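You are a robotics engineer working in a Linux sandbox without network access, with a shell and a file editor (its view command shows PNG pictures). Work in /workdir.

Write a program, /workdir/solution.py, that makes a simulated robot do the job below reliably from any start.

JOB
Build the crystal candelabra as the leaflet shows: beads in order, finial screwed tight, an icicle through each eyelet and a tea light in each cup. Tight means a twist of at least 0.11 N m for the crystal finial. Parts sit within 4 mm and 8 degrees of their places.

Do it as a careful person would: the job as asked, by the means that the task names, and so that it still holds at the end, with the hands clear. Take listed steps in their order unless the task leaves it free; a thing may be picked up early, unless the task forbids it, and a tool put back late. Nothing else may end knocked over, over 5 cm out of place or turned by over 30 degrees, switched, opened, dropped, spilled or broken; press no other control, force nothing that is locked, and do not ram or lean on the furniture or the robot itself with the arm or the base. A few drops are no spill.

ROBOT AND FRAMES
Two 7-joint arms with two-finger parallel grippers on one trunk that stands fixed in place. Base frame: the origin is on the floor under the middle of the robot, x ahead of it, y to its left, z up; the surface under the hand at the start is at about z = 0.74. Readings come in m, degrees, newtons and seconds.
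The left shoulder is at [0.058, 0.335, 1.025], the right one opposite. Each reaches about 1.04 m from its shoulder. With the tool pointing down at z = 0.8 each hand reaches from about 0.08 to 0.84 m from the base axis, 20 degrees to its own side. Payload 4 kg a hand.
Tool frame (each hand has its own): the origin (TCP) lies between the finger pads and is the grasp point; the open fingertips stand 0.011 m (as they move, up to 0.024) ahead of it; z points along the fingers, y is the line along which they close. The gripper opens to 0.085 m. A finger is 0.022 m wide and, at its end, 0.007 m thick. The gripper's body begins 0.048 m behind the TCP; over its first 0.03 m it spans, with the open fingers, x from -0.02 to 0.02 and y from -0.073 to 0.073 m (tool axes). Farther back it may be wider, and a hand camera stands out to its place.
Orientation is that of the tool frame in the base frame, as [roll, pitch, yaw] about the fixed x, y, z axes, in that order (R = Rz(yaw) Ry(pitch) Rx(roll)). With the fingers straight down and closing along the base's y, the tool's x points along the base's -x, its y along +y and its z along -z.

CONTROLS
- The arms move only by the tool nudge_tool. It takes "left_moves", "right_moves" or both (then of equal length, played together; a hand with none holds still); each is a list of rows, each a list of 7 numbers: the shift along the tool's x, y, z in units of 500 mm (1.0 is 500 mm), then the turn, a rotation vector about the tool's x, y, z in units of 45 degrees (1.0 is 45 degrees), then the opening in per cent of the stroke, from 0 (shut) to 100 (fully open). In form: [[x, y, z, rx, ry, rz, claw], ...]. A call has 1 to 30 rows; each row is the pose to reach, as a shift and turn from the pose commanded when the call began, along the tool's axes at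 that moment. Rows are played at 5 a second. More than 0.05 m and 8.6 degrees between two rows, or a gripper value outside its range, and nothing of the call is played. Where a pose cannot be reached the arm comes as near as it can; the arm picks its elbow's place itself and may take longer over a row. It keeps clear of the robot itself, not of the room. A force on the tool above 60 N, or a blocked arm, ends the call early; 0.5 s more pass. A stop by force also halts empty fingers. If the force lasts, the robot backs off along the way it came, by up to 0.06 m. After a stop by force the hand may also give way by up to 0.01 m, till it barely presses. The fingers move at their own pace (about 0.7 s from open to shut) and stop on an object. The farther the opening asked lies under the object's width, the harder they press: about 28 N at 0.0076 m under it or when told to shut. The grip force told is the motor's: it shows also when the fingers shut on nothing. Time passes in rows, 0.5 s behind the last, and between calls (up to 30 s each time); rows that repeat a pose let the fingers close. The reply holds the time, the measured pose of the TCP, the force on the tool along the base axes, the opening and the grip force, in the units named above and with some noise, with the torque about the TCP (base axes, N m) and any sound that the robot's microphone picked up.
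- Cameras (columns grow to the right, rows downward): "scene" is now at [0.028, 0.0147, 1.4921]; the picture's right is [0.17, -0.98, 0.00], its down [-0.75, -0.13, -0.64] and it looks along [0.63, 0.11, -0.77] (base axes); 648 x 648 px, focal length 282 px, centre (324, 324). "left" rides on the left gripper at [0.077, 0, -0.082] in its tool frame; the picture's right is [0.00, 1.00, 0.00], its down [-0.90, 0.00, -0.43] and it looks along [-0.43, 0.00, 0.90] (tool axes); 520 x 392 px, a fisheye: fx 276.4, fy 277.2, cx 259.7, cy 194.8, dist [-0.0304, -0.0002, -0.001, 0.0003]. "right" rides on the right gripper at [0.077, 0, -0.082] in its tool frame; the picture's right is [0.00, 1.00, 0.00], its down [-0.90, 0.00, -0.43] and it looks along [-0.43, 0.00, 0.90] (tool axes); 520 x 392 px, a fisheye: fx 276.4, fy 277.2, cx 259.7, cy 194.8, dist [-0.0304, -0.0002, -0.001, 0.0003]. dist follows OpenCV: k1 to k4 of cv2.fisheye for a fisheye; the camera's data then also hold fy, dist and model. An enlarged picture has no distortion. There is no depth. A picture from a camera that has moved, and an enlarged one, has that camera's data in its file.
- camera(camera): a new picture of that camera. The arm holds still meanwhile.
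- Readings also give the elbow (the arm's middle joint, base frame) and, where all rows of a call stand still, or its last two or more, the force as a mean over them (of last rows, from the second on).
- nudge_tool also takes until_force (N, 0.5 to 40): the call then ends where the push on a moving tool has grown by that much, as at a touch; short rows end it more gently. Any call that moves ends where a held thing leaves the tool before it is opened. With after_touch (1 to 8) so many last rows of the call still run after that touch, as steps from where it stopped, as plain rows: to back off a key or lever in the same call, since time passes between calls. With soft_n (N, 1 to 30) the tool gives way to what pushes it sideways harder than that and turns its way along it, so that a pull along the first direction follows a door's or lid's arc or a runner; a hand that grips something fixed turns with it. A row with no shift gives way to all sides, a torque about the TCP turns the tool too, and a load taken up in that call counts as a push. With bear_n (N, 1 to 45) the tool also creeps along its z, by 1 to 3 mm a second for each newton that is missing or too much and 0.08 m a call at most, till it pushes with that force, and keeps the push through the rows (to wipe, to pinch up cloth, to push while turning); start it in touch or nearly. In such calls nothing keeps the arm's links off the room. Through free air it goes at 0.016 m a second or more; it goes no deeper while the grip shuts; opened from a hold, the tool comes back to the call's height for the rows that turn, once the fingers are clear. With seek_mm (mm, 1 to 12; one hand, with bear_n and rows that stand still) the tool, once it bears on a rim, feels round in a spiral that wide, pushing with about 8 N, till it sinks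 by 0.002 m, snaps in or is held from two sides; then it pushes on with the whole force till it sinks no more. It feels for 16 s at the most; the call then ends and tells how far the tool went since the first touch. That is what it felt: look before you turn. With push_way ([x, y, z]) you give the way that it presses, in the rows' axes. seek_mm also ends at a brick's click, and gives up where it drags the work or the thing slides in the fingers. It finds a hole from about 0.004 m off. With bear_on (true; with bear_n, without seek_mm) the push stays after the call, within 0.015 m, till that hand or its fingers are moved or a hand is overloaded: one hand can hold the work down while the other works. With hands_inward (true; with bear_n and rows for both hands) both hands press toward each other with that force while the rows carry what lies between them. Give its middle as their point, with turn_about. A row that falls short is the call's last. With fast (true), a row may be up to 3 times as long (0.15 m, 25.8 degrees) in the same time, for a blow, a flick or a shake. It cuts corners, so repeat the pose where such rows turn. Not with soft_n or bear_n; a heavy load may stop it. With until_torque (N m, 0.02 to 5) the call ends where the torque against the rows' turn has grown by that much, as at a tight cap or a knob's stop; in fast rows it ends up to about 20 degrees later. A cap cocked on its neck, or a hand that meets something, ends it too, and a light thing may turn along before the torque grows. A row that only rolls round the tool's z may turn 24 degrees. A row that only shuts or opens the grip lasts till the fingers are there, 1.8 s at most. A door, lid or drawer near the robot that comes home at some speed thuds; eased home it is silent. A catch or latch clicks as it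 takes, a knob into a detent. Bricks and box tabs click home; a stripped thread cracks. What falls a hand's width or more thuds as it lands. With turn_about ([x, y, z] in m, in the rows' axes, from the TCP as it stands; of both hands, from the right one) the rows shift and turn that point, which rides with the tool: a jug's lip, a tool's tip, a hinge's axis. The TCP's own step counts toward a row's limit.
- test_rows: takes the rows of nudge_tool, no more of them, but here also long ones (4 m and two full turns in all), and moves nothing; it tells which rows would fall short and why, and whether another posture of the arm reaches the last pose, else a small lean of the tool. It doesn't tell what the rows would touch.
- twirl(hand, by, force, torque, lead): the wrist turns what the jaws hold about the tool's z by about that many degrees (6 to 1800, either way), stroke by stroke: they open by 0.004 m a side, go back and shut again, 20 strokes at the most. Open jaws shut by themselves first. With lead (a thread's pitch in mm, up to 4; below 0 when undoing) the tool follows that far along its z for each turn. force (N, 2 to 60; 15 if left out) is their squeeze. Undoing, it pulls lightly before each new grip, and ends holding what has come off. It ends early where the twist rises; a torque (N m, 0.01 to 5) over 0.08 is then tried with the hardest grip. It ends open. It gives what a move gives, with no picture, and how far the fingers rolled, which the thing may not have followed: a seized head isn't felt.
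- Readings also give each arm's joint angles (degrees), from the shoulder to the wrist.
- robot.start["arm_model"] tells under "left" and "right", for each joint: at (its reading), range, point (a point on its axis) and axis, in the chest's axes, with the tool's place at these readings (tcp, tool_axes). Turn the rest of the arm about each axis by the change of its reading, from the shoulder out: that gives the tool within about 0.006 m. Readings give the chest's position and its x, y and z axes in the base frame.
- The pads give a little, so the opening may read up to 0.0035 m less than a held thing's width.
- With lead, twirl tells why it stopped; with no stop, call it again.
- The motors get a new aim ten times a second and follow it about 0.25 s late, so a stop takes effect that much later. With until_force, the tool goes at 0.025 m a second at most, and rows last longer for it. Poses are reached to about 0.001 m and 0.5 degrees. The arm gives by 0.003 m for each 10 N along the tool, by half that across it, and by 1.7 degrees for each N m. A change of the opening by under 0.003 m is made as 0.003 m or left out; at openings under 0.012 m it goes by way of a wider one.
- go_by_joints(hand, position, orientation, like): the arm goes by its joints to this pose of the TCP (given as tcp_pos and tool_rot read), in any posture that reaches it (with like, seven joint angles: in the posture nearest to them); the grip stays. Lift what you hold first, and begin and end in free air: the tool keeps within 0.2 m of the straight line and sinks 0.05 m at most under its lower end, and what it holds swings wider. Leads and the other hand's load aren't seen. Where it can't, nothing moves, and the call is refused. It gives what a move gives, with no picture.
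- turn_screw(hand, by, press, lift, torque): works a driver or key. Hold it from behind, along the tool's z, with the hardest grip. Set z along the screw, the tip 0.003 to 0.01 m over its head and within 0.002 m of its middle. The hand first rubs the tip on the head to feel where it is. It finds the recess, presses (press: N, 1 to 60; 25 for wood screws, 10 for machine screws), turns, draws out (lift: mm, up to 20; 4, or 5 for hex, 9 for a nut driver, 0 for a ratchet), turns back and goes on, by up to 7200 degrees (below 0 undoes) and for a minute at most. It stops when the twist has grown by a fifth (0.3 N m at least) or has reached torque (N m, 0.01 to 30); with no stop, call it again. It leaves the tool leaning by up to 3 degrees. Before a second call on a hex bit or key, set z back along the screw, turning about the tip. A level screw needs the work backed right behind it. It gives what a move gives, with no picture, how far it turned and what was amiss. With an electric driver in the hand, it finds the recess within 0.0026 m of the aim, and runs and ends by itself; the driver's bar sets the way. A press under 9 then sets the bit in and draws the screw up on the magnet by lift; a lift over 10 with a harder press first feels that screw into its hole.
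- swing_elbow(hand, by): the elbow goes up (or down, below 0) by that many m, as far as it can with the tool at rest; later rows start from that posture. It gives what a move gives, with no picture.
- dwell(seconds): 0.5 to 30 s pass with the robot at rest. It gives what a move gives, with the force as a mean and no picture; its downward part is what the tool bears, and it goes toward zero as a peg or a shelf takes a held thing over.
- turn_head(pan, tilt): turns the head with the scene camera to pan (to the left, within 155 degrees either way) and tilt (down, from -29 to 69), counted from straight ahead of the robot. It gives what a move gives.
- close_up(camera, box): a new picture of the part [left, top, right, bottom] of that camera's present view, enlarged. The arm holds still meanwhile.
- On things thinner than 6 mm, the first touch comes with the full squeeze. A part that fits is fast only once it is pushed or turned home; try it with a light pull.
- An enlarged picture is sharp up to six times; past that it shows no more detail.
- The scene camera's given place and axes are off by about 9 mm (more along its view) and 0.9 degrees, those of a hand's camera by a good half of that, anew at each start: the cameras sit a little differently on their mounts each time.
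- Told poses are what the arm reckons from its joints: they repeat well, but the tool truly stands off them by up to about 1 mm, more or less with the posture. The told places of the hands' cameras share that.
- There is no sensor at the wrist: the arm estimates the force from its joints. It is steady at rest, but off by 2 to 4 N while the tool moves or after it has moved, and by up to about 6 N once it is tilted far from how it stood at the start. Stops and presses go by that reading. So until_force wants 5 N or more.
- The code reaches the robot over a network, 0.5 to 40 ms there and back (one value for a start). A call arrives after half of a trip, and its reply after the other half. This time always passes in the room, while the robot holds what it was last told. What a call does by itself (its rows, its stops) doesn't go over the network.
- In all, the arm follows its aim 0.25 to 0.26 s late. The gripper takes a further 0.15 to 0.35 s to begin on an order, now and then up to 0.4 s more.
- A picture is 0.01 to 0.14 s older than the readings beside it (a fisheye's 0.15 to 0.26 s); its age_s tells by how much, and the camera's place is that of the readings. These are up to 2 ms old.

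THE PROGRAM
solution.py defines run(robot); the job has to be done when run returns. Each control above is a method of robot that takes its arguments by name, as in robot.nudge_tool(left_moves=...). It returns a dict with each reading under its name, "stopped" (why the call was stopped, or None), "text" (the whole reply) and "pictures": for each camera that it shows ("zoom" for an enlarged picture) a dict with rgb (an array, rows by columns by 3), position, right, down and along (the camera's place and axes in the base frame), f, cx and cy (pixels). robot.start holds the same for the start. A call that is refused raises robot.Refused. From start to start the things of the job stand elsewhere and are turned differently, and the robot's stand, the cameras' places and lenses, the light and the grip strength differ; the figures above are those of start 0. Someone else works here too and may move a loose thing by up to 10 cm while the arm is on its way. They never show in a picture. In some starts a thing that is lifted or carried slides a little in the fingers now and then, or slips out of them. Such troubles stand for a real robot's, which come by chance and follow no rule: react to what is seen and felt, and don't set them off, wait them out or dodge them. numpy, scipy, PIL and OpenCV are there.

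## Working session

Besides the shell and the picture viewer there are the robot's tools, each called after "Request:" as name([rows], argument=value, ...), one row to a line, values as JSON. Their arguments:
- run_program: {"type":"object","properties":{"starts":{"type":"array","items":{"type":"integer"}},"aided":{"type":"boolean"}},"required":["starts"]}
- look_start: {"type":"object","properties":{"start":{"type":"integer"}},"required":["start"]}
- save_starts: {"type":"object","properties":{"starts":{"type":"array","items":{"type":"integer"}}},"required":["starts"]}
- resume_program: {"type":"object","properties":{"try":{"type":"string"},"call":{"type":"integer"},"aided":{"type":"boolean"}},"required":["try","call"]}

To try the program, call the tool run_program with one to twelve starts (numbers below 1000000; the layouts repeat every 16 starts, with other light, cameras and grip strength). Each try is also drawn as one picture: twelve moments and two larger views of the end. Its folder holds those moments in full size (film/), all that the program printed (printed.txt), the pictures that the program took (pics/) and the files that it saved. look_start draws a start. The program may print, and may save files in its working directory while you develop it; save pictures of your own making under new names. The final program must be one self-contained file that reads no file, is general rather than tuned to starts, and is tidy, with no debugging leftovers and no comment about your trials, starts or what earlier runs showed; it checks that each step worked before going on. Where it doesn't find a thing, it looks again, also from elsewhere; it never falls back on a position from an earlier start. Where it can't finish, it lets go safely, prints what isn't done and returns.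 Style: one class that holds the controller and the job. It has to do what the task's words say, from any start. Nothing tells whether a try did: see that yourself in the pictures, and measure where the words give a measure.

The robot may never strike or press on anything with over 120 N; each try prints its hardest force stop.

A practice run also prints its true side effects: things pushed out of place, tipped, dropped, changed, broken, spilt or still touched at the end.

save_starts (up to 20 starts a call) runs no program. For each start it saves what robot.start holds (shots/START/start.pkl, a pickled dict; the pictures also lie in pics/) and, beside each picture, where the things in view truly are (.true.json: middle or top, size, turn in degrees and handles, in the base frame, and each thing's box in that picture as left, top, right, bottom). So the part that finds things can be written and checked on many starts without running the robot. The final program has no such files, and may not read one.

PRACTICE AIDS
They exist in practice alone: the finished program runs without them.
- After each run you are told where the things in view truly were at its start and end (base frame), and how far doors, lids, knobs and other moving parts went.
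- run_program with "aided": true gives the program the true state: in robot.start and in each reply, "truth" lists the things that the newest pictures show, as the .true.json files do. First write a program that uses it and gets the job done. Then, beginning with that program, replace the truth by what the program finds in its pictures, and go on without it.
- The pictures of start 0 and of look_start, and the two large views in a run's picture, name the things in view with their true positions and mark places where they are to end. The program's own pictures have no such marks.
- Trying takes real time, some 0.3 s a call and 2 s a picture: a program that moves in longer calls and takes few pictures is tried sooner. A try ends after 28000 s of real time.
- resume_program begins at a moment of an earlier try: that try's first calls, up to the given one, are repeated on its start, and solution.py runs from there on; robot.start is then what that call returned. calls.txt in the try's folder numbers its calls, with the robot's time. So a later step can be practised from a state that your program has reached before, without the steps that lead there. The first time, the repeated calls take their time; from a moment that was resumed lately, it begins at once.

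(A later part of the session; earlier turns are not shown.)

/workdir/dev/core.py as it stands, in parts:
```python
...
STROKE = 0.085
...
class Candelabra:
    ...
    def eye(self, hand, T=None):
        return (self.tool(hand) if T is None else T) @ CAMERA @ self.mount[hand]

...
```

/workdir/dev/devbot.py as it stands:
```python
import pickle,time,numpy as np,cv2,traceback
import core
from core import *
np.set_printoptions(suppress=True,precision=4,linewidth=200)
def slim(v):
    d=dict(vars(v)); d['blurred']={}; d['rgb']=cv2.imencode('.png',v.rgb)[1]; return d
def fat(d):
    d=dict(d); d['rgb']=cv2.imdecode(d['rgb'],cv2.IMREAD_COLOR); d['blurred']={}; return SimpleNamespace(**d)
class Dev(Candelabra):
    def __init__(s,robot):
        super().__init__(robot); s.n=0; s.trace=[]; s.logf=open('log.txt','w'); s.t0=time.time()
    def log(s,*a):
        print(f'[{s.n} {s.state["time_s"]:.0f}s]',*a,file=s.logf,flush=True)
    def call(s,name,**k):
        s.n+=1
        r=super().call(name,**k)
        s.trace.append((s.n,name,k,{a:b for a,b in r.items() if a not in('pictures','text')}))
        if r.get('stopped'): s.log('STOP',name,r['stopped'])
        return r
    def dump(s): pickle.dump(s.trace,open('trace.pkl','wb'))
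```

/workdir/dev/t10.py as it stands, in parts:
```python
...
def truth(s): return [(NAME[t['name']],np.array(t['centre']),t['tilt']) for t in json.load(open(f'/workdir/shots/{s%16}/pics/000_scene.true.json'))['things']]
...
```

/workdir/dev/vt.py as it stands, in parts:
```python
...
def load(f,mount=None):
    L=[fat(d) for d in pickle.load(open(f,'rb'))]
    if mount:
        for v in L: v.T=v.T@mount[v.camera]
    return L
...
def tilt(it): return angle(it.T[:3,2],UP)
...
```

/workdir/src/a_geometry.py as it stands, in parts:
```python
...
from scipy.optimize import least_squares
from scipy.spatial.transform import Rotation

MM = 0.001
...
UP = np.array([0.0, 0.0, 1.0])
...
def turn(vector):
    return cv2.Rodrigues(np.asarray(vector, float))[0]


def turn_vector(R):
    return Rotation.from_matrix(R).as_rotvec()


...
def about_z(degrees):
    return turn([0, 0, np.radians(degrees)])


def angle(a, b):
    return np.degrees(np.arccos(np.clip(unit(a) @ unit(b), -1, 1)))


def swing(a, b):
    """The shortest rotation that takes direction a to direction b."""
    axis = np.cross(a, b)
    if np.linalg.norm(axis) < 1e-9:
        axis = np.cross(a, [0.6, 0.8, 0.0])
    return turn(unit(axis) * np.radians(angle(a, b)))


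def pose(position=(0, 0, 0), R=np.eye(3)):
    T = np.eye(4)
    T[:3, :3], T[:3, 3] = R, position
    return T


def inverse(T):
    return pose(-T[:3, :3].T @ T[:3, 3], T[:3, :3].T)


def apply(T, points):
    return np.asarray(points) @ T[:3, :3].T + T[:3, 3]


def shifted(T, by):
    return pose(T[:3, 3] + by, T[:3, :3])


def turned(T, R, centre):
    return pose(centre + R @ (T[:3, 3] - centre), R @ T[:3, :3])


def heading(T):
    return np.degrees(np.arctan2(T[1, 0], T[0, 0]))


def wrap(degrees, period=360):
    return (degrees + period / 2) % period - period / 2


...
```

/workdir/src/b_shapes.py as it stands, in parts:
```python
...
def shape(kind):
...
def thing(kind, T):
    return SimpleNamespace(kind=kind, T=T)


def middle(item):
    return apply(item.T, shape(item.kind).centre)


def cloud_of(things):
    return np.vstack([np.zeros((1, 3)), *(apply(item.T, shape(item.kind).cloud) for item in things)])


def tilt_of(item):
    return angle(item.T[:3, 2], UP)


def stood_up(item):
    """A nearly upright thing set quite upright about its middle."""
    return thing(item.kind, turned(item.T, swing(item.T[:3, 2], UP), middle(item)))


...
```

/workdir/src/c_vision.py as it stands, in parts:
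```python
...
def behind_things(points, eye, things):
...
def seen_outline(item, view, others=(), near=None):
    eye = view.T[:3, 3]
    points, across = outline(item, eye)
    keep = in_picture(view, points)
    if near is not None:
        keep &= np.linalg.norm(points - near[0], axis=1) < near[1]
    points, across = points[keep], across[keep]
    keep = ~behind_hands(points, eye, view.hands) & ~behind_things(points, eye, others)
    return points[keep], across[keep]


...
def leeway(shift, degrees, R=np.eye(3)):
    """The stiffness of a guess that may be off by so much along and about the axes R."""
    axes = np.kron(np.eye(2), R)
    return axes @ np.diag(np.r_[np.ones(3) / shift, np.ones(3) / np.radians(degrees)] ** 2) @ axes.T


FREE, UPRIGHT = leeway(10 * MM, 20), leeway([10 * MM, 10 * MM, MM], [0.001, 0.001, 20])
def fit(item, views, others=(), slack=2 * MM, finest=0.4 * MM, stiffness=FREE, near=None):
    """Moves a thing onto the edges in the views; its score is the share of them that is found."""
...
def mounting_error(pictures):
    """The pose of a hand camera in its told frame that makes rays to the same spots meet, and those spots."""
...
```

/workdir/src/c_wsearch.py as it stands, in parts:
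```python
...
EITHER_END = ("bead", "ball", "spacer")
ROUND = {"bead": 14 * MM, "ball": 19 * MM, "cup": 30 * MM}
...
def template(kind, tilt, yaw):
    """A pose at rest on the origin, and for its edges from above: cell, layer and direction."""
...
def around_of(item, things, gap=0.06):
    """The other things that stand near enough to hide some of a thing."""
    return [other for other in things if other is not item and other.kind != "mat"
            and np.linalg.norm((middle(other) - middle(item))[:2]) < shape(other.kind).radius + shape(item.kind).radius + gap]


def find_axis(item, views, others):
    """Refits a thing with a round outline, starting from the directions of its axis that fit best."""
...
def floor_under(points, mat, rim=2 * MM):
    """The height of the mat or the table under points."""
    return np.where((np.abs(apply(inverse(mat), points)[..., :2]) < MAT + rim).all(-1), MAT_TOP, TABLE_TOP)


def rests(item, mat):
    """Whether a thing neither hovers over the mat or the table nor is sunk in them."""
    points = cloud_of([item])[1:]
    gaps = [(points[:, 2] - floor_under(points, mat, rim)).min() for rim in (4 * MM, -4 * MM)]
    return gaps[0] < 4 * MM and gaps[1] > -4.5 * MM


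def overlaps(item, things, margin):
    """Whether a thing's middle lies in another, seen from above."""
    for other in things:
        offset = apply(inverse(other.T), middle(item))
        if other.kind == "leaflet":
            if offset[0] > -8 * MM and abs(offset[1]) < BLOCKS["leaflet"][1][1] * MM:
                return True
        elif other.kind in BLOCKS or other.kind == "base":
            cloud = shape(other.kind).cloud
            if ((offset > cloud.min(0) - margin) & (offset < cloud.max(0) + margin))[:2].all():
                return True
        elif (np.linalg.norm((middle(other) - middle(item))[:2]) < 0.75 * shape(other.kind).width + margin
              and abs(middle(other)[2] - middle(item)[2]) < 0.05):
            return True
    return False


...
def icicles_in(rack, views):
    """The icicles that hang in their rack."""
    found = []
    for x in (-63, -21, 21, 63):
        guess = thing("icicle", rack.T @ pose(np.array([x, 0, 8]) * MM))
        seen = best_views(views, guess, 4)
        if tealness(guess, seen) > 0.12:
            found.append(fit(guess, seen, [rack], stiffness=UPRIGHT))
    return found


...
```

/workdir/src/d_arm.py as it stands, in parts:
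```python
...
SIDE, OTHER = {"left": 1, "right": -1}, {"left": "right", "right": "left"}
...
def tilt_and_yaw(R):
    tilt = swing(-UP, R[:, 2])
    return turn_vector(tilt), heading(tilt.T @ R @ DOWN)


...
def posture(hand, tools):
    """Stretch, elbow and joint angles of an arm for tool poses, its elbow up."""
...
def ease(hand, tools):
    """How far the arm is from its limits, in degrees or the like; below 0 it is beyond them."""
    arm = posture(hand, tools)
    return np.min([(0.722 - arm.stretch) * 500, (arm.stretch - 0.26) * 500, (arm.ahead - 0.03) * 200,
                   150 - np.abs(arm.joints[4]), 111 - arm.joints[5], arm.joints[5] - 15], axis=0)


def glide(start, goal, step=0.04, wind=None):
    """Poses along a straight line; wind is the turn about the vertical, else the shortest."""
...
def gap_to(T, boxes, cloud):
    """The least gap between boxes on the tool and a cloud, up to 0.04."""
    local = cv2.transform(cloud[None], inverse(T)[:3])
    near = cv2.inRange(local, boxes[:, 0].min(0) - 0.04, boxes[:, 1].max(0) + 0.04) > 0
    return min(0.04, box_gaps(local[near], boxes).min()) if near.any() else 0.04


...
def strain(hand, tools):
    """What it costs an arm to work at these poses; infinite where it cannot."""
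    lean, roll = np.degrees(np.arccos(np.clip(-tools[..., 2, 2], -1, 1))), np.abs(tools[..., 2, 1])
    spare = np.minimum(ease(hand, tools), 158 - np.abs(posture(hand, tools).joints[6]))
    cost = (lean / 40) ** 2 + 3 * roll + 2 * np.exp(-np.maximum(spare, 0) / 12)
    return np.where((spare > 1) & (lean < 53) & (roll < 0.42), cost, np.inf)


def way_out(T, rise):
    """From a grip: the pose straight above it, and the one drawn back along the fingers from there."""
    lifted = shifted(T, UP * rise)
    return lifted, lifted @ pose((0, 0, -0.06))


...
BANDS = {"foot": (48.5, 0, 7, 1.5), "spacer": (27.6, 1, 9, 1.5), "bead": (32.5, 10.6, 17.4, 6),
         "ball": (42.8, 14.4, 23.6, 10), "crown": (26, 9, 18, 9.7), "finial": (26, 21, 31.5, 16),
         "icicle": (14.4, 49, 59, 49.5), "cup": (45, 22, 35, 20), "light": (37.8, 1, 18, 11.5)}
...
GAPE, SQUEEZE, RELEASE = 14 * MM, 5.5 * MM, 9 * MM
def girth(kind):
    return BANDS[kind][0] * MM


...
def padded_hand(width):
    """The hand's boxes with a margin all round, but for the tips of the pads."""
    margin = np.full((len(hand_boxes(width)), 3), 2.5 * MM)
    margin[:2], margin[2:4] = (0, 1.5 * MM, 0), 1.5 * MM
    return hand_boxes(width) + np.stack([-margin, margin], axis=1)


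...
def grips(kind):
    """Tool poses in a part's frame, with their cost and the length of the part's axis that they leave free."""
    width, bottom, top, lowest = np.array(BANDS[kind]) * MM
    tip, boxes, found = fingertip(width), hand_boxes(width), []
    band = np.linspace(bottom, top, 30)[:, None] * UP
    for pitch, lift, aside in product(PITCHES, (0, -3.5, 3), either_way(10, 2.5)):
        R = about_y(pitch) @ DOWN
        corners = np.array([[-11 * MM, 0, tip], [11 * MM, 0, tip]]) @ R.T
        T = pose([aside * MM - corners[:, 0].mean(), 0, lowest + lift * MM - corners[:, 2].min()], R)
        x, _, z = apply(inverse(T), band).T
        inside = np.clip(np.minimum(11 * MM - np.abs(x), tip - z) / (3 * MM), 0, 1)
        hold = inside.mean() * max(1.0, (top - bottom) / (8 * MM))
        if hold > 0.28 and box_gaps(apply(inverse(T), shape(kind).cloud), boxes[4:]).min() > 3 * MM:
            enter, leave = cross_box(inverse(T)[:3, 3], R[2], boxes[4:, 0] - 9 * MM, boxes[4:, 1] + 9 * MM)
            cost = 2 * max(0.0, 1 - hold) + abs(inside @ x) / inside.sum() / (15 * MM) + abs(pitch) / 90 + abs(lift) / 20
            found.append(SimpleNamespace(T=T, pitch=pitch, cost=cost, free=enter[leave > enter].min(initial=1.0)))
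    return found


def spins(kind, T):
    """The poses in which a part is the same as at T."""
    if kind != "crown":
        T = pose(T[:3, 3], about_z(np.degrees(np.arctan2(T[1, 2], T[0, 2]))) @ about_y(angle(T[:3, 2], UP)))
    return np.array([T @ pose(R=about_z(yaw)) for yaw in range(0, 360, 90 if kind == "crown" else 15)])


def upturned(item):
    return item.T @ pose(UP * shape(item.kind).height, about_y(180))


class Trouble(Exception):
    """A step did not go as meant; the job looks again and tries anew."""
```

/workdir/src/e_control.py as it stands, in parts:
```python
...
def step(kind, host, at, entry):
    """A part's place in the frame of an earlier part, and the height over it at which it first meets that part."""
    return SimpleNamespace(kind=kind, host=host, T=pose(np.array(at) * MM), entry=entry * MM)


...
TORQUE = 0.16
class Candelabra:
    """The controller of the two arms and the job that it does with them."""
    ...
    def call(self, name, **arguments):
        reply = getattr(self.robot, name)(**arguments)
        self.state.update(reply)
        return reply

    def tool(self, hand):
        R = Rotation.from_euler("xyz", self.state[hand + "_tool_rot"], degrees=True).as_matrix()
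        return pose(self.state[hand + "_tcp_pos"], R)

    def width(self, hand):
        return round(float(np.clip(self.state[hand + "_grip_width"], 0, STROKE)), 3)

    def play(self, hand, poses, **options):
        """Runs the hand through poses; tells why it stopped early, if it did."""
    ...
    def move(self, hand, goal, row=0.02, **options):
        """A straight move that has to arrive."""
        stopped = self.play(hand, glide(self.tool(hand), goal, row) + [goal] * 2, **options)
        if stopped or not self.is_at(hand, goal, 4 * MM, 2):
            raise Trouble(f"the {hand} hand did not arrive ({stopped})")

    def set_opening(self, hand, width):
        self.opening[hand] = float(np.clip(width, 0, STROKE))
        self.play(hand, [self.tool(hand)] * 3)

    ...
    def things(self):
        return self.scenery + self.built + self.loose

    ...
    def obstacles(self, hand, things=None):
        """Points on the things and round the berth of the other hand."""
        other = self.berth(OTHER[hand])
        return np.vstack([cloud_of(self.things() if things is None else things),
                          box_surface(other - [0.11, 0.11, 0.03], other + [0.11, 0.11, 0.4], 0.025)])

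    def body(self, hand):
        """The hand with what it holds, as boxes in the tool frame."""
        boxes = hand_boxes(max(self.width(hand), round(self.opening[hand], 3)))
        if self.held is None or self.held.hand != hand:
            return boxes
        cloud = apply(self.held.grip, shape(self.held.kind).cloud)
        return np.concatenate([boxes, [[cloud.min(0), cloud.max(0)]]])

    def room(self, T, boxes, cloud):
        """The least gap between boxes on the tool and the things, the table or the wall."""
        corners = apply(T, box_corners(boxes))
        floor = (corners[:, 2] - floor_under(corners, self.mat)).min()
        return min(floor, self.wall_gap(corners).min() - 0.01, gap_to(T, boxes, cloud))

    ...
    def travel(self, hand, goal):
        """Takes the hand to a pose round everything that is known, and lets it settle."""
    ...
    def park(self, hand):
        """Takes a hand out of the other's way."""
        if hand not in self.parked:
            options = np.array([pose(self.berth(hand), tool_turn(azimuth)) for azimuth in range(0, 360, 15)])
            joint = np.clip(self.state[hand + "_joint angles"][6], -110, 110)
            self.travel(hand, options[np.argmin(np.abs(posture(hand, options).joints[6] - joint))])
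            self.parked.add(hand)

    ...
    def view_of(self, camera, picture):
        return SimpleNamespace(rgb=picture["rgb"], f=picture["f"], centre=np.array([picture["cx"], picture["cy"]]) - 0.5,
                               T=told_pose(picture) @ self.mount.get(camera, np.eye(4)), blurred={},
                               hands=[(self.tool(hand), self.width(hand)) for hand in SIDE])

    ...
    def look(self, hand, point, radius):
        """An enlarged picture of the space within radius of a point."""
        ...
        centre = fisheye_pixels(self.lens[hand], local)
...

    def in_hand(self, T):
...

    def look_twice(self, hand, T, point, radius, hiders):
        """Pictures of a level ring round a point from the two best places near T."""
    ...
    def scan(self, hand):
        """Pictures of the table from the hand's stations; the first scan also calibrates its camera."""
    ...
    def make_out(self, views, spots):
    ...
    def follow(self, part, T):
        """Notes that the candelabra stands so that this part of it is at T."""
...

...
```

```bash
cd /workdir && cat > src/f_job.py <<'E'

    # ---- planning

    def passes(self, hand, T, rise, kind, opening, cloud):
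        """Whether the open hand gets to a grip and away again."""
        lifted, back = way_out(T, rise)
        path = [T, *glide(T, lifted, 0.012), *glide(lifted, back, 0.015)]
        return (self.room(T, padded_hand(girth(kind)), cloud) > MM and ease(hand, np.array([lifted, back])).min() > 0
                and all(self.room(V, padded_hand(girth(kind) + opening), cloud) > MM for V in path))

    def plan(self, item, goals, entry=0.0, hands=SIDE, things=None):
        """The cheapest hand, grip and tool poses that take a part to one of the goals, or None."""
        kind, rise = item.kind, rise_of(item)
        others = without(self.things() if things is None else things, item)
        options = [grip for grip in grips(kind)
                   if kind != "finial" or not entry or grip.pitch == 0 and abs(grip.T[0, 3]) < MM]
        starts = np.concatenate([spins(kind, T) for T in [item.T, upturned(item)][:1 + (kind in EITHER_END)]])
        frames, drops = np.array([grip.T for grip in options])[:, None], [max(0, entry - grip.free) for grip in options]
        picks, places = starts @ frames, goals @ frames
        places[..., 2, 3] += np.array(drops)[:, None]
        own = np.array([grip.cost + (drop / 0.035) ** 2 for grip, drop in zip(options, drops)])
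        movable = cloud_of([other for other in others if other.kind in BANDS and not among(other, self.built)])
        best = SimpleNamespace(cost=np.inf)
        for hand in hands:
            cloud = self.obstacles(hand, others)
            turning = np.linalg.norm(picks[..., :3, :3] - self.tool(hand)[:3, :3], axis=(-2, -1))
            pick_costs = strain(hand, picks) + turning * (0.6 if len(hands) == 1 else 0.05)
            place_costs = strain(hand, places) + 0.3 * (hand in self.parked)
            bounds = own + pick_costs.min(1) + place_costs.min(1)

            def crowding(T):
                return 1.5 * max(0.0, 1 - gap_to(T, padded_hand(girth(kind) + GAPE), movable) / (7 * MM))

            def at_pick(T):
                lifted, back = way_out(T, rise)
                carried = apply(inverse(T) @ item.T, shape(kind).cloud)
                box = np.array([[carried.min(0), carried.max(0)]])
                return crowding(T) if (self.passes(hand, T, rise, kind, GAPE, cloud) and
                                       gap_to(back, box, cloud) > 3 * MM) else np.inf

            def at_place(T):
                above = shifted(T, UP * max(0.02, entry - drops[i] + 0.012))
                return crowding(T) if (self.passes(hand, T, 0.02, kind, RELEASE, cloud) and ease(hand, above) > 0 and
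                                       all(self.room(V, padded_hand(girth(kind)), cloud) > MM
                                           for V in glide(T, above, 0.015))) else np.inf

            for i in np.argsort(bounds):
                if bounds[i] >= best.cost - 0.1:
                    break
                pick, cost = cheapest(picks[i], own[i] + pick_costs[i], at_pick, best.cost - place_costs[i].min())
                if pick is not None:
                    twist = np.abs(posture(hand, places[i]).joints[6] - posture(hand, pick).joints[6]) / 400
                    place, cost = cheapest(places[i], cost + place_costs[i] + twist, at_place, best.cost)
                    if place is not None:
                        best = SimpleNamespace(cost=cost, hand=hand, grip=options[i], pick=pick, place=place, drop=drops[i])
        return best if best.cost < np.inf else None

    def free_spots(self, item, count=4):
        """Roomy places on the mat, clear of where the crown will be."""
        grid = apply(self.mat, list(product(np.arange(-0.12, 0.121, 0.015), np.arange(-0.33, 0.331, 0.015), [0])))
        gap = cKDTree(cloud_of(without(self.things(), item))[:, :2]).query(grid[:, :2])[0] - shape(item.kind).radius
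        worth = np.minimum(gap, 0.05) - 0.03 * np.linalg.norm(grid - middle(item), axis=1)
        usable, spots = (gap > 0.012) & (np.linalg.norm(grid - self.built[0].T[:3, 3], axis=1) > 0.16), []
        while usable.any() and len(spots) < count:
            spots.append(grid[usable][np.argmax(worth[usable])])
            usable &= np.linalg.norm(grid - spots[-1], axis=1) > 0.07
        return spots

    def standing(self, item):
        """Goals that stand a part up on the mat."""
        return np.concatenate([np.zeros((0, 4, 4))] + [spins(item.kind, pose(spot)) for spot in self.free_spots(item)
                                                       if item.kind != "icicle"])

    def lying(self, item):
        """Goals that lay a part down on the mat as it lies now, turned so that it can be stood up."""
        others, goals = without(self.things(), item), [np.zeros((0, 4, 4))]
        for spot, yaw in product(self.free_spots(item, 2), range(0, 360, 45)):
            laid = thing(item.kind, shifted(template(item.kind, round(tilt_of(item)), yaw)[0], spot))
            plan = self.plan(laid, spins(item.kind, pose(spot)), things=others)
            if plan is not None and plan.cost < 6:
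                goals.append(spins(item.kind, laid.T)[::12])
        return np.concatenate(goals)

    # ---- handling

    def measure(self, item, views):
        """Where a loose part is seen to be, close to where it was."""
        others = around_of(item, self.things())
        upright = item.kind == "icicle" and tilt_of(item) < 10
        seen = fit(item, views, others, 3 * MM, stiffness=UPRIGHT if upright else leeway(5 * MM, 10))
        if item.kind in ROUND and (seen.score < 0.5 or angle(seen.T[:3, 2], item.T[:3, 2]) > 6):
            seen = find_axis(seen, views, others)
        if seen.score < 0.36:
            raise Trouble(f"the {item.kind} is not where it was")
        return stood_up(seen) if tilt_of(seen) < 7 and item.kind != "crown" else seen

    def take(self, item, goals, entry, plan):
        """Picks a part up for one of the goals; gives the final plan, or None if a close look spoils it."""
        hand, kind, rise = plan.hand, item.kind, rise_of(item)
        self.park(OTHER[hand])
        self.opening[hand] = girth(kind) + GAPE
        views = self.look_twice(hand, way_out(plan.pick, rise)[1], middle(item), shape(kind).radius,
                                around_of(item, self.things()))
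        seen = self.measure(item, views)
        item.T = settled(seen, self.mat).T
        plan = self.plan(item, goals, entry, [hand])
        if plan is None:
            return None
        lifted, back = way_out(plan.pick, rise)
        self.travel(hand, back)
        self.move(hand, shifted(plan.pick, UP * 0.02) if rise > 0.02 else lifted, until_force=9)
        again = fit(seen, [self.look(hand, middle(item), shape(kind).radius + 0.012)], around_of(item, self.things()),
                    stiffness=leeway([3 * MM, 3 * MM, 0.1 * MM], [0.1, 0.1, 3]))
        slip = (middle(again) - middle(seen)) * [1, 1, 0]
        if again.score < 0.3 or np.linalg.norm(slip) > 4 * MM:
            raise Trouble(f"the {kind} is not where it was")
        self.move(hand, shifted(plan.pick, slip), 0.004, until_force=9)
        self.set_opening(hand, girth(kind) - SQUEEZE)
        if not -3.5 * MM < self.width(hand) - girth(kind) < 3.5 * MM:
            raise Trouble(f"the {kind} is not between the fingers")
        if (plan.pick @ inverse(plan.grip.T))[:3, 2] @ again.T[:3, 2] < 0:
            again.T = upturned(again)
        self.loose = without(self.loose, item)
        self.held = SimpleNamespace(kind=kind, hand=hand, grip=centred(kind, inverse(self.tool(hand)) @ again.T))
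        lifted, back = way_out(self.tool(hand), rise)
        self.carry([*glide(self.tool(hand), lifted, 0.01), *glide(lifted, back, 0.02)])
        return plan

    def carry(self, poses, **options):
        """Moves the held part; tells whether it met something on the way."""
        hand = self.held.hand
        stopped = self.play(hand, poses, **options)
        if self.width(hand) < girth(self.held.kind) - 4 * MM:
            raise Trouble(f"the {self.held.kind} slipped out")
        return stopped

    def check_grip(self):
        """Measures how the held part sits in the fingers."""
        hand, T = self.held.hand, self.tool(self.held.hand)
        item, = self.in_hand(T)
        views = [self.look(hand, middle(item), shape(item.kind).radius + 0.012)]
        seen = fit(item, views, stiffness=leeway([MM, MM, MM], [1, 4, 1], T[:3, :3]))
        if seen.score < 0.3:
            raise Trouble(f"the {item.kind} is not seen in the fingers")
        self.held.grip = inverse(T) @ seen.T

    def aim(self, seat):
        """The tool pose that puts the held part at a seat with the least turn."""
        part = self.tool(self.held.hand) @ self.held.grip
        R = swing(part[:3, 2], seat[:3, 2]) @ part[:3, :3]
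        if self.held.kind == "crown":
            R = seat[:3, :3] @ about_z(90 * round(heading(inverse(seat) @ part) / 90))
        return pose(seat[:3, 3], R) @ inverse(self.held.grip)

    def lower(self, goal, start):
        """Lowers the held part from a height over its goal, slowly at both ends; gives the height that is left."""
        hand = self.held.hand
        heights = [start]
        while heights[-1] > -MM:
            heights.append(heights[-1] - (1.5 if heights[-1] > start - 0.012 or heights[-1] < 0.008 else 4.5) * MM)
        for part in (heights[:2] + heights[1:2], heights[2:]):
            if self.carry([shifted(goal, UP * max(height, -MM)) for height in part], until_force=6):
                break
        return self.tool(hand)[2, 3] - goal[2, 3]

    def let_go(self):
        """Opens the fingers a little and draws the hand back; gives the part that it held."""
        hand = self.held.hand
        item, = self.in_hand(self.tool(hand))
        self.set_opening(hand, girth(item.kind) + RELEASE)
        self.held = None
        self.withdraw(hand)
        return item

    def withdraw(self, hand):
        lifted, back = way_out(self.tool(hand), 0.02)
        self.play(hand, [*glide(self.tool(hand), lifted, 0.007), *glide(lifted, back, 0.02)])

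    def set_down(self, plan):
        """Puts the held part on the mat."""
        hand = self.held.hand
        self.travel(hand, way_out(plan.place, 0.02)[1])
        self.move(hand, shifted(plan.place, UP * 0.02))
        self.check_grip()
        goal = self.aim(plan.place @ inverse(plan.grip.T))
        self.lower(goal, 0.012)
        item = self.let_go()
        self.loose.append(settled(item, self.mat))

    def shift(self, item):
        """Moves a part to a free spot, upright if that can be done; tells whether it could be moved at all."""
        for find in (self.standing, self.lying)[:1 + (tilt_of(item) > 40)]:
            goals = find(item)
            plan = self.plan(item, goals) if len(goals) else None
            plan = plan and self.take(item, goals, 0.0, plan)
            if plan:
                self.set_down(plan)
                return True
        return False

    def make_way(self, item):
        """Moves a part that cannot be taken as it is needed, or else what lies next to it."""
        beside = sorted(around_of(item, self.loose), key=lambda other: np.linalg.norm(middle(other) - middle(item)))
        if not any(self.shift(other) for other in [item, *beside] if other.kind != "icicle"):
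            raise Trouble(f"the {item.kind} cannot be reached")

    def fetch(self, step):
        """Picks up a part for a step."""
        goals = spins(step.kind, self.built[step.host].T @ step.T)
        for _ in range(6):
            parts = [item for item in self.loose if item.kind == step.kind]
            if not parts:
                raise Trouble(f"no {step.kind} was found")
            plans = [(item, self.plan(item, goals, step.entry)) for item in parts]
            plans = sorted((pair for pair in plans if pair[1]), key=lambda pair: pair[1].cost)
            if not plans:
                self.make_way(parts[0])
            elif plan := self.take(plans[0][0], goals, step.entry, plans[0][1]):
                return plan
        raise Trouble(f"no {step.kind} could be picked up")

    def find_seat(self, step, T):
        """Looks from near T at the place where the held part goes in."""
        host = self.built[step.host]
        mouth, radius = apply(host.T @ step.T, UP * step.entry), 0.022 if step.kind == "light" else 0.009
        others = without(self.built, host)
        views = self.look_twice(self.held.hand, T, mouth, radius, others)
        for view in views:
            view.held = self.in_hand(view.hands[list(SIDE).index(self.held.hand)][0])
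        seen = fit(host, views, others, 3 * MM, stiffness=leeway(4 * MM, 0.01), near=(mouth, radius + 0.02))
        if seen.score < 0.35:
            raise Trouble(f"the place of the {step.kind} is not where it was")
        self.follow(host, seen.T)
        return seen.T @ step.T

    def insert(self, step, plan):
        """Brings the held part to its seat."""
        hand, start = plan.hand, step.entry - plan.drop + 5 * MM
        above = shifted(plan.place, UP * (start + 7 * MM))
        for _ in range(3):
            seat = shifted(self.find_seat(step, above), UP * plan.drop)
            self.travel(hand, shifted(self.aim(seat), UP * start))
            self.check_grip()
            goal = self.aim(seat)
            if self.lower(goal, start) < (step.entry + MM if step.kind == "finial" else 2.5 * MM):
                return
            above = shifted(goal, UP * (start + 7 * MM))
            self.carry(glide(self.tool(hand), above, 0.01))
        raise Trouble(f"the {step.kind} does not go in")

    def screw_tight(self, hand):
        self.held = None
        for _ in range(6):
            reply = self.call("twirl", hand=hand, by=1440, lead=1, torque=TORQUE)
            print(reply["text"])
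            if reply["stopped"]:
                break
        self.opening[hand] = self.width(hand)
        self.withdraw(hand)

    def confirm(self, step, hand):
        """Looks whether a step's part sits in its place, and adds it to the candelabra."""
        due = thing(step.kind, self.built[step.host].T @ step.T)
        views = self.look_twice(hand, self.tool(hand), middle(due), shape(step.kind).width, self.built)
        seen = fit(due, views, self.built, 3 * MM, stiffness=leeway(3 * MM, 5))
        if seen.score < 0.3 or np.linalg.norm(middle(seen) - middle(due)) > 3.5 * MM:
            raise Trouble(f"the {step.kind} is not in its place")
        self.built.append(stood_up(seen) if step.kind in ("crown", "cup") else due)

    def build(self, step):
        plan = self.fetch(step)
        self.insert(step, plan)
        if step.kind == "finial":
            self.screw_tight(plan.hand)
        else:
            self.let_go()
        self.confirm(step, plan.hand)
E
python - <<'E'
p='/workdir/src/d_arm.py'; s=open(p).read()
s=s.replace('''class Trouble(''','''def rise_of(item):
    """How far a part is lifted straight up: an icicle has to leave its rack."""
    return 0.056 if item.kind == "icicle" and tilt_of(item) < 30 else 0.02


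def centred(kind, grip):
    """A part's pose in the tool frame once the pads have pushed it into their middle."""
    band = apply(grip, UP * np.mean(BANDS[kind][1:3]) * MM)
    grip = turned(grip, swing(grip[:3, 2], grip[:3, 2] * [1, 0, 1]), band)
    return shifted(grip, -band * [0, 1, 0])


def cheapest(options, costs, extra, limit):
    """The option whose cost and extra cost together are the least under a limit, and that sum."""
    best = None
    for i in np.argsort(costs):
        if costs[i] >= limit - 0.05:
            break
        total = costs[i] + extra(options[i])
        if total < limit:
            best, limit = options[i], total
    return best, limit


class Trouble(''')
open(p,'w').write(s)
p='/workdir/src/a_geometry.py'; s=open(p).read()
s=s.replace("from scipy.spatial.transform","from scipy.spatial import cKDTree\nfrom scipy.spatial.transform")
open(p,'w').write(s)
p='/workdir/src/b_shapes.py'; s=open(p).read()
s=s.replace('''def cloud_of(things):''','''def without(things, item):
    return [other for other in things if other is not item]


def among(item, things):
    return any(other is item for other in things)


def cloud_of(things):''')
open(p,'w').write(s)
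p='/workdir/src/c_wsearch.py'; s=open(p).read()
old=s[s.index('def rests('):s.index('def overlaps')]
s=s.replace(old,'''def hovering(item, mat):
    """How far a thing is over the mat or the table; the mat's edge is given the benefit of the doubt."""
    points = cloud_of([item])[1:]
    return np.clip(0, *((points[:, 2] - floor_under(points, mat, rim)).min() for rim in (3 * MM, -3 * MM)))


def settled(item, mat):
    """A thing that was seen to be nearly on the mat, the table or its rack, set right on it."""
    gap = hovering(item, mat) - 8 * MM * (item.kind == "icicle" and tilt_of(item) < 30)
    return thing(item.kind, shifted(item.T, -UP * gap * (abs(gap) < 4.5 * MM)))


''')
s=s.replace("rests(item, mat)","abs(hovering(item, mat)) < 4.5 * MM")
s=s.replace('''    return found


def icicles_in''','''    return [settled(stood_up(item) if tilt_of(item) < 7 and item.kind != "crown" else item, mat) for item in found]


def icicles_in''')
s=s.replace('''            found.append(fit(guess, seen, [rack], stiffness=UPRIGHT))''','''            found.append(fit(guess, seen, [rack], stiffness=leeway([3 * MM, 3 * MM, 1e-5], 0.001)))''')
open(p,'w').write(s)
p='/workdir/src/c_vision.py'; s=open(p).read()
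s=s.replace("~behind_things(points, eye, others)\n    return","~behind_things(points, eye, [*others, *view.held])\n    return")
open(p,'w').write(s)
p='/workdir/src/e_control.py'; s=open(p).read()
s=s.replace("blurred={},\n","blurred={}, held=[],\n")
open(p,'w').write(s)
p='/workdir/dev/devbot.py'; s=open(p).read()
s=s.replace("d['blurred']={}; return SimpleNamespace","d['blurred']={}; d.setdefault('held',[]); return SimpleNamespace")
open(p,'w').write(s)
E
bash dev/build.sh
cat > dev/t16.py <<'E'
# offline: make_out on saved scans, saves worlds
from t10 import *
from t8 import pic
import glob
runs=[('007',0),('012',11),('012',8),('012',10),('012',1),('012',4),('012',6)]
for run,s in [runs[int(a)] for a in sys.argv[1:]]:
    S,mat,D=scan(run,s); V=[v for t in S for v in t]; t=time.time(); TR=truth(s)
    X=np.vstack([mounting_error([p for p in map(pic,sorted(glob.glob(f'runs/{run}_start{s}/pics/*_{h}.png'))) if 'dist' in p])[1] for h in SIDE])
    c=Candelabra(SimpleNamespace(start=pickle.load(open(f'shots/{s}/start.pkl','rb')))); c.mat=mat; c.make_out(V,X); o=[]
    for g in c.things():
        k,p,ti=min(TR,key=lambda q:np.linalg.norm((q[1]-middle(g))[:2])); d=np.linalg.norm((p-middle(g))[:2])
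        o.append(f"{g.kind}"+(f'[{tilt(g):.0f}/{ti} {d*1e3:.1f}]' if k==g.kind and d<.008 else f'(?{tilt(g):.0f})'))
    print(s,len(o),round(time.time()-t),' '.join(o),flush=True)
    pickle.dump(dict(mat=c.mat,scenery=c.scenery,built=c.built,loose=c.loose,mount=D['mount']),open(f'dev/world{s}.pkl','wb'))
E
(python dev/t16.py 0 2 4 6 > o1.txt 2>&1 &  python dev/t16.py 1 3 5 > o2.txt 2>&1; wait); cat o1.txt o2.txt
```

```text
0 24 54 leaflet(?30) icicle rack(?0) cup rack(?0) base[0/0 0.6] icicle[0/0 1.6] icicle[0/0 1.4] icicle(?0) icicle(?0) crown[0/0 1.4] light[15/15 1.1] light[0/0 0.5] light[0/0 1.1] light(?0) bead[0/0 0.7] bead[0/0 0.7] cup[0/0 0.6] cup[0/0 1.0] cup[0/0 0.3] cup(?0) foot[18/18 1.0] spacer[0/0 1.1] spacer[0/0 0.7] finial(?88) ball[0/0 0.8]
8 24 51 leaflet(?30) icicle rack(?0) cup rack(?0) base[0/0 0.2] icicle[0/0 0.3] icicle[0/0 0.5] icicle(?0) icicle(?0) crown[0/0 0.8] light[15/16 0.2] light[0/0 0.7] light(?0) light[0/0 1.2] bead[87/90 0.9] bead[0/0 1.2] cup[0/0 1.3] cup(?0) cup[0/0 1.2] cup[0/0 0.7] foot[0/0 1.0] spacer[0/0 0.9] spacer[18/19 1.4] finial(?88) ball[0/0 0.9]
1 24 56 leaflet(?30) icicle rack(?0) cup rack(?0) base[0/0 1.2] icicle[0/0 0.9] icicle[0/0 0.6] icicle(?0) icicle(?0) crown[1/0 0.1] light[17/18 0.6] light(?21) light[0/0 0.4] light[0/0 0.4] bead[0/0 0.5] bead[0/0 2.0] cup[49/50 1.1] cup[0/0 0.9] cup(?0) cup[0/0 0.9] foot[0/0 1.1] spacer[0/0 0.7] spacer[0/0 1.6] finial(?89) ball[0/0 1.7]
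6 24 64 leaflet(?30) icicle rack(?0) cup rack(?0) base[0/0 1.1] icicle[0/0 1.2] icicle[0/0 0.7] icicle(?0) icicle(?0) crown[0/0 1.3] light(?18) light[16/16 0.8] light[25/25 0.6] light[0/0 0.6] bead[0/0 0.7] bead[0/0 0.2] cup(?0) cup[0/0 0.7] cup[0/0 1.3] foot[0/0 0.2] spacer[0/0 0.1] spacer[0/0 0.5] finial(?88) cup(?66) ball[0/0 0.2]
11 24 66 leaflet(?30) icicle rack(?0) cup rack(?0) base[0/0 0.9] icicle[0/0 0.4] icicle[0/0 0.5] icicle(?0) icicle(?0) crown[1/0 1.0] light[18/18 0.3] light(?0) light[0/0 0.6] light[0/0 0.5] bead[0/0 0.4] bead[0/0 1.5] cup[0/0 0.2] cup(?50) foot[0/0 0.9] spacer[21/20 0.9] spacer[0/0 1.0] finial(?89) ball[0/0 0.8] cup[66/67 1.8] cup[44/50 0.5]
10 23 59 leaflet(?30) icicle rack(?0) cup rack(?0) base[0/0 0.3] icicle[0/0 0.6] icicle[0/0 0.7] icicle(?0) icicle(?0) crown[1/0 0.6] light[22/22 1.2] light(?25) light[18/18 0.5] light[0/0 0.8] bead[0/0 1.3] bead[0/180 1.5] cup(?0) cup[0/0 1.2] cup[0/0 1.2] foot[0/0 1.2] spacer[0/0 0.9] spacer[0/0 0.7] finial(?88) ball[0/0 0.8]
4 24 55 leaflet(?30) icicle rack(?0) cup rack(?0) base[0/0 0.5] icicle[0/0 0.8] icicle[0/0 0.3] icicle(?0) icicle(?0) crown[0/0 1.0] light[22/23 0.4] light[17/17 0.7] light[0/0 0.2] light(?0) bead[0/0 1.0] bead[0/0 1.2] cup[0/0 0.7] cup[0/0 0.6] cup[0/0 0.7] cup(?0) foot[0/0 0.6] spacer[0/0 1.2] spacer[0/0 1.8] finial(?90) ball[0/180 1.2]
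```

```bash
cd /workdir && cat > dev/dry.py <<'E'
# kinematic dry run of the planner on saved worlds
import sys,os; sys.path.insert(0,'/workdir/dev')
from devbot import *
def nofit(item,*a,**k): return SimpleNamespace(kind=item.kind,T=item.T.copy(),score=1,support=999)
core.fit=nofit
class Refused(Exception): pass
class Dry(Candelabra):
    def __init__(s,n):
        st=pickle.load(open(f'/workdir/shots/{n%16}/start.pkl','rb'))
        super().__init__(SimpleNamespace(start=st,Refused=Refused)); vars(s).update(pickle.load(open(f'/workdir/dev/world{n}.pkl','rb'))); s.rows=0; s.calls=0; s.looks=0; s.grasp=None
    def call(s,name,**k):
        s.calls+=1
        if name=='nudge_tool':
            h='left' if 'left_moves' in k else 'right'; T0=s.tool(h); j=s.state[h+'_joint angles'][6]; s.rows+=len(k[h+'_moves'])+2.5; prev=np.eye(4)
            for r in k[h+'_moves']:
                P=pose(np.array(r[:3])*.5,turn(np.radians(np.array(r[3:6])*45))); d=inverse(prev)@P; prev=P
                assert np.linalg.norm(d[:3,3])<.05 and np.degrees(np.linalg.norm(turn_vector(d[:3,:3])))<8.6,'row too long'
                T=T0@P; a=posture(h,T); j+=wrap(a.joints[6]-j)
            s.state[h+'_tcp_pos']=T[:3,3]; s.state[h+'_tool_rot']=Rotation.from_matrix(T[:3,:3]).as_euler('xyz',degrees=True)
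            s.state[h+'_joint angles']=[*a.joints[:6],j]; s.state[h+'_elbow']=a.elbow; w=r[6]/100*STROKE
            s.state[h+'_grip_width']=w+SQUEEZE if s.grasp and h==s.grasp[0] and abs(w+SQUEEZE-girth(s.grasp[1]))<1e-4 else w
        return dict(stopped='x' if name=='twirl' else None,text='')
    def look(s,*a): s.looks+=1; return SimpleNamespace(hands=[(s.tool(h),s.width(h)) for h in SIDE])
    def take(s,item,goals,entry,plan):
        s.grasp=(plan.hand,item.kind); t0=tilt_of(item); p=super().take(item,goals,entry,plan)
        lean=lambda T:angle(T[:3,2],-UP)
        s.out.append(f"{'' if entry else '>'}{item.kind}{'' if t0<5 else f'@{t0:.0f}'}:"+('NONE' if p is None else f"{p.hand[0]}{p.grip.pitch}"+(f'({lean(p.pick):.0f},{lean(p.place):.0f})' if p.grip.pitch or t0>5 else '')+(f'd{p.drop*1e3:.0f}' if p.drop else '')+f' {p.cost:.1f}'))
        return p
if __name__=='__main__':
  core.print=lambda *a:None
  for n in map(int,sys.argv[1:]):
    c=Dry(n); c.out=[]; t=time.time()
    try:
        c.park('right'); c.park('left')
        for st in STEPS: c.build(st)
    except Trouble as e: c.out.append('TROUBLE '+str(e))
    print(n,f'cpu {time.time()-t:.0f} robot {c.rows/5:.0f}s calls {c.calls} looks {c.looks}',' | '.join(c.out),flush=True)
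E
(timeout 500 python dev/dry.py 0 8 1 6 > o1.txt 2>&1 &  timeout 500 python dev/dry.py 11 10 4 > o2.txt 2>&1; wait); cat o1.txt o2.txt
```

```text
0 cpu 69 robot 374s calls 203 looks 80 foot@18:l-45(31,45) 4.9 | bead:l24(24,24)d10 1.8 | spacer:l0d52 3.5 | ball:r12(12,12)d31 1.4 | spacer:r0d4 2.1 | crown:l0 0.4 | bead:r0 0.6 | >finial@88:r-60(28,28) 4.8 | >finial@88:r-45(43,45) 3.3 | >finial:r0 0.1 | >finial:r0 0.1 | >finial:r0 0.1 | >finial:r0 0.1 | TROUBLE no finial could be picked up
8 cpu 27 robot 243s calls 109 looks 48 foot:r-45(45,45) 5.2 | bead:r24(24,24)d10 1.8 | spacer@18:l36(18,36) 2.7 | ball:r12(12,12)d31 1.4 | spacer:r0d4 1.4 | crown:l0 0.5 | TROUBLE no clear way for the left hand
1 cpu 86 robot 546s calls 271 looks 123 foot:r-45(45,45) 5.1 | bead:r24(24,24)d10 1.7 | spacer:r-36(36,36) 3.5 | ball:r0d32 1.2 | spacer:r0d4 1.4 | crown:l12(11,12) 1.1 | bead:r0 0.3 | >finial@89:r90(1,1) 1.4 | >finial@89:r45(44,45) 3.4 | finial:r0 0.3 | icicle:r12(12,12) 1.3 | icicle:l0 0.2 | icicle:l12(12,12) 1.1 | icicle:l24(24,24) 2.3 | cup:r12(12,12) 0.9 | cup:l0 0.4 | cup:l0 0.4 | TROUBLE no clear way for the left hand
6 cpu 14 robot 162s calls 77 looks 35 foot:r-45(45,45) 5.1 | bead:r24(24,24)d10 1.9 | spacer:r0d52 2.9 | ball:r0d32 1.1 | spacer:l0d4 0.7 | TROUBLE no clear way for the left hand
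11 cpu 274 robot 699s calls 344 looks 155 foot:l-45(45,45) 5.1 | bead:l24(24,24)d10 1.8 | spacer@21:l-36(15,36) 2.7 | ball:r0d32 1.2 | spacer:r0d4 1.1 | crown:l0 0.7 | bead:l-12(12,12) 0.7 | >finial@89:r45(44,45) 4.3 | finial:r0 0.3 | icicle:r0 0.4 | icicle:l0 0.5 | icicle:l0 0.2 | icicle:l0 0.3 | cup:r-12(12,12) 0.8 | cup@44:l12(32,12) 1.4 | cup@50:r-45(5,45) 2.3 | >cup@66:r60(15,6) 2.4 | cup@66:r24(42,24) 2.2 | light:r0 1.0 | light@18:r0(18,0) 1.1 | light:r-12(12,12) 1.8 | TROUBLE no clear way for the right hand
10 cpu 35 robot 413s calls 207 looks 80 foot:r-45(45,45) 5.2 | bead:r24(24,24)d10 1.8 | spacer:l0d52 2.8 | ball:r12(12,12)d31 1.6 | spacer:l0d4 1.0 | crown:l0 0.6 | bead:r12(12,12) 1.0 | >finial@88:r90(2,2) 1.5 | >finial@88:l45(43,45) 3.7 | >finial:r0 0.3 | >finial:r0 0.1 | >finial:r0 0.1 | >finial:r0 0.1 | TROUBLE no finial could be picked up
4 cpu 93 robot 463s calls 233 looks 107 foot:l0d108 11.2 | bead:l24(24,24)d10 1.8 | spacer:l0d52 2.9 | ball:r12(12,12)d31 1.7 | spacer:r0d4 1.4 | crown:l0 0.9 | bead:r0 0.4 | >finial@90:r75(15,15) 1.4 | >finial@90:r-45(45,45) 4.7 | finial:l0 0.3 | icicle:l0 0.2 | icicle:l0 0.5 | icicle:l0 0.7 | icicle:l0 0.4 | cup:l-12(12,12) 0.5 | TROUBLE no clear way for the left hand
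```

```bash
cd /workdir && cat > dev/dbg.py <<'E'
from dry import *
core.print=lambda *a:None
class D2(Dry):
    def route(s,hand,goal,**k):
        try: return super().route(hand,goal,**k)
        except Trouble:
            import traceback; print([f.name for f in traceback.extract_stack()][-5:])
            for T in (s.tool(hand),goal):
                a=posture(hand,T); print(hand,T[:3,3],tilt_and_yaw(T[:3,:3]),'ease',ease(hand,T),'st',a.stretch,np.round(a.joints),'room',s.room(T,s.body(hand),s.obstacles(hand)),s.room(T,s.body(hand),cloud_of(s.things())))
            print(s.state[hand+'_joint angles'][6],s.built[0].T[:3,3]); raise
for n in map(int,sys.argv[1:]):
    c=D2(n); c.out=[]
    try:
        c.park('right'); c.park('left')
        for st in STEPS: c.build(st)
    except Trouble as e: print(n,c.out[-1],e)
E
(timeout 500 python dev/dbg.py 8 6 4 > o1.txt 2>&1 &  timeout 500 python dev/dbg.py 1 > o2.txt 2>&1; wait); cat o1.txt o2.txt; python - <<'E'
import pickle
s=pickle.load(open('/workdir/shots/0/start.pkl','rb')); print([j['range'] for j in s['arm_model']['left']['joints']] if 'joints' in s['arm_model']['left'] else s['arm_model']['left'])
E
```

```text
['take', 'take', 'look_twice', 'travel', 'route']
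left [0.5481 0.0578 1.0066] (array([-0., -0.,  0.]), np.float64(-93.87633229419205)) ease 29.4110181657161 st 0.631481268326942 [  24.   37.  -12.   62.    7.   82. -120.] room 0.04 0.04
left [ 0.3684 -0.1092  0.8336] (array([ 0.2232, -0.6935,  0.    ]), np.float64(17.841142292027104)) ease 47.686488877325274 st 0.51917992351645 [ 71.  49. -11.  91.  58.  63.  45.] room 0.04 0.04
-120.29447512150472 [0.5661 0.0758 0.7476]
8 crown:l0 0.5 no clear way for the left hand
['insert', 'find_seat', 'look_twice', 'travel', 'route']
left [ 0.3331 -0.182   0.8532] (array([0., 0., 0.]), np.float64(38.2845886340857)) ease 46.861459436204996 st 0.5990160818422764 [ 57.  47. -11.  72.   9.  62.  74.] room 0.016072722838603205 0.04
left [0.5071 0.0314 0.9691] (array([-0., -0.,  0.]), np.float64(60.047087201998565)) ease 37.814206532729926 st 0.595928743233242 [ 27.  35. -13.  73.   8.  73.  80.] room 0.020636758118776986 0.020636758118776986
73.61097287742811 [ 0.5251 -0.0046  0.7489]
6 spacer:l0d4 0.7 no clear way for the left hand
['insert', 'find_seat', 'look_twice', 'travel', 'route']
left [ 0.5028 -0.0422  0.8702] (array([-0.0872,  0.1904,  0.    ]), np.float64(-155.40029254829557)) ease 38.25931933941152 st 0.6281686870520039 [ 30.  50. -10.  63.  -3.  73. -61.] room 0.005311053592446942 0.03830797756158291
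left [0.556  0.1974 0.9688] (array([-0.1647,  0.1294,  0.    ]), np.float64(-128.14964402805583)) ease 33.48018545392249 st 0.595845731120153 [  2.  36. -13.  73.  -4.  78. -64.] room 0.027404659514523956 0.027404659514523956
-60.68078894290298 [0.4972 0.1425 0.7483]
4 cup:l-12(12,12) 0.5 no clear way for the left hand
['insert', 'find_seat', 'look_twice', 'travel', 'route']
left [ 0.4331 -0.2233  0.8697] (array([0., 0., 0.]), np.float64(-179.73054278510944)) ease 17.321503959792985 st 0.687356992080414 [ 53.  59.  -9.  42.   8.  79. -60.] room 0.014000784425436473 0.04
left [ 0.524  -0.0045  0.9418] (array([0., 0., 0.]), np.float64(-165.96755676852274)) ease 37.939989138569985 st 0.6167892457707557 [ 30.  41. -11.  67.   8.  73. -55.] room 0.015551464853308645 0.015551464853308645
-59.74815589724477 [ 0.6193 -0.064   0.7481]
1 cup:l0 0.4 no clear way for the left hand
{'at': [-16.19, 30.7, -55.51, 76.94, 24.98, 84.9, 142.56], 'range': [[-175.0, 175.0], [-126.0, 126.0], [-175.0, 175.0], [2.0, 145.0], [-175.0, 175.0], [-117.0, 117.0], [-175.0, 175.0]], 'point': [[0.06, 0.33, -0.1284], [0.0585, 0.3352, 0.0], [0.1599, 0.3712, 0.1809], [0.2597, 0.3964, 0.3645], [0.421, 0.2653, 0.349], [0.5046, 0.2009, 0.3397], [0.5047, 0.2006, 0.1722]], 'axis': [[0.0, 0.0, -1.0], [-0.2788, 0.9604, 0.0], [0.4903, 0.1423, 0.8599], [0.5227, 0.7414, -0.4208], [0.7901, -0.6067, -0.0874], [0.609, 0.7932, 0.0], [0.0012, -0.001, -1.0]], 'slides': [False, False, False, False, False, False, False], 'tcp': [0.5049, 0.2004, 0.0302], 'tool_axes': [[-1.0, 0.0013, -0.0012], [0.0013, 1.0, -0.001], [0.0012, -0.001, -1.0]]}
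```

```bash
cd /workdir/dev && python - <<'E'
from dry import *
for n in (0,10,1):
    c=Dry(n); b=c.built[0].T
    for h in SIDE:
        print(n,h,b[:3,3],[(round(float(ease(h,pose([*b[:2,3],z],DOWN)))),round(float(posture(h,pose([*b[:2,3],z],DOWN)).joints[5])),round(float(posture(h,pose([*b[:2,3],z],DOWN)).stretch),3)) for z in (.96,1.0,1.04,1.08)])
import json
print([json.load(open(f'../shots/{s}/pics/000_scene.true.json'))['things'][0]['centre'][:2] for s in range(16)])
c=Dry(0); c.out=[]
for st in STEPS[:7]: c.built.append(thing(st.kind,c.built[0].T@st.T))
T=c.built[0].T@STEPS[7].T@grips('finial')[0].T
print(c.room(T,padded_hand(.026),c.obstacles('right')),[ (it.kind,gap_to(T,padded_hand(.026),cloud_of([it]))) for it in c.built], grips('finial')[0].T, spins('finial',c.built[0].T@STEPS[7].T)[0])
E
```

```text
0 left [0.5856 0.0625 0.749 ] [(33, 78, 0.64), (26, 85, 0.656), (19, 92, 0.674), (11, 100, 0.695)]
0 right [0.5856 0.0625 0.749 ] [(10, 90, 0.702), (3, 99, 0.717), (-6, 112, 0.733), (-15, 116, 0.752)]
10 left [0.5447 0.186  0.7478] [(37, 68, 0.562), (35, 75, 0.581), (29, 82, 0.602), (23, 88, 0.624)]
10 right [0.5447 0.186  0.7478] [(-15, 106, 0.751), (-22, 108, 0.765), (-29, 111, 0.781), (-38, 114, 0.798)]
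1 left [ 0.6193 -0.064   0.7481] [(-3, 101, 0.728), (-10, 109, 0.743), (-18, 112, 0.759), (-27, 115, 0.777)]
1 right [ 0.6193 -0.064   0.7481] [(27, 83, 0.667), (20, 90, 0.683), (11, 97, 0.7), (1, 107, 0.72)]
[[0.586, 0.063], [0.62, -0.063], [0.621, -0.029], [0.635, 0.001], [0.497, 0.143], [0.636, -0.022], [0.526, -0.004], [0.533, -0.032], [0.566, 0.076], [0.595, -0.064], [0.545, 0.186], [0.465, 0.04], [0.6, -0.011], [0.628, -0.047], [0.523, 0.026], [0.575, -0.054]]
0.01048802128400078 [('base', np.float64(0.01048802128400078)), ('foot', 0.04), ('bead', 0.04), ('spacer', 0.04), ('ball', 0.04), ('spacer', 0.04), ('crown', 0.04), ('bead', np.float64(0.016619477466214228))] [[-1.      0.      0.      0.    ]
 [ 0.      1.      0.      0.    ]
 [ 0.      0.     -1.      0.0398]
 [ 0.      0.      0.      1.    ]] [[-0.6274 -0.7787 -0.      0.5856]
 [ 0.7787 -0.6274  0.      0.0625]
 [-0.      0.      1.      0.92  ]
 [ 0.      0.      0.      1.    ]]
```

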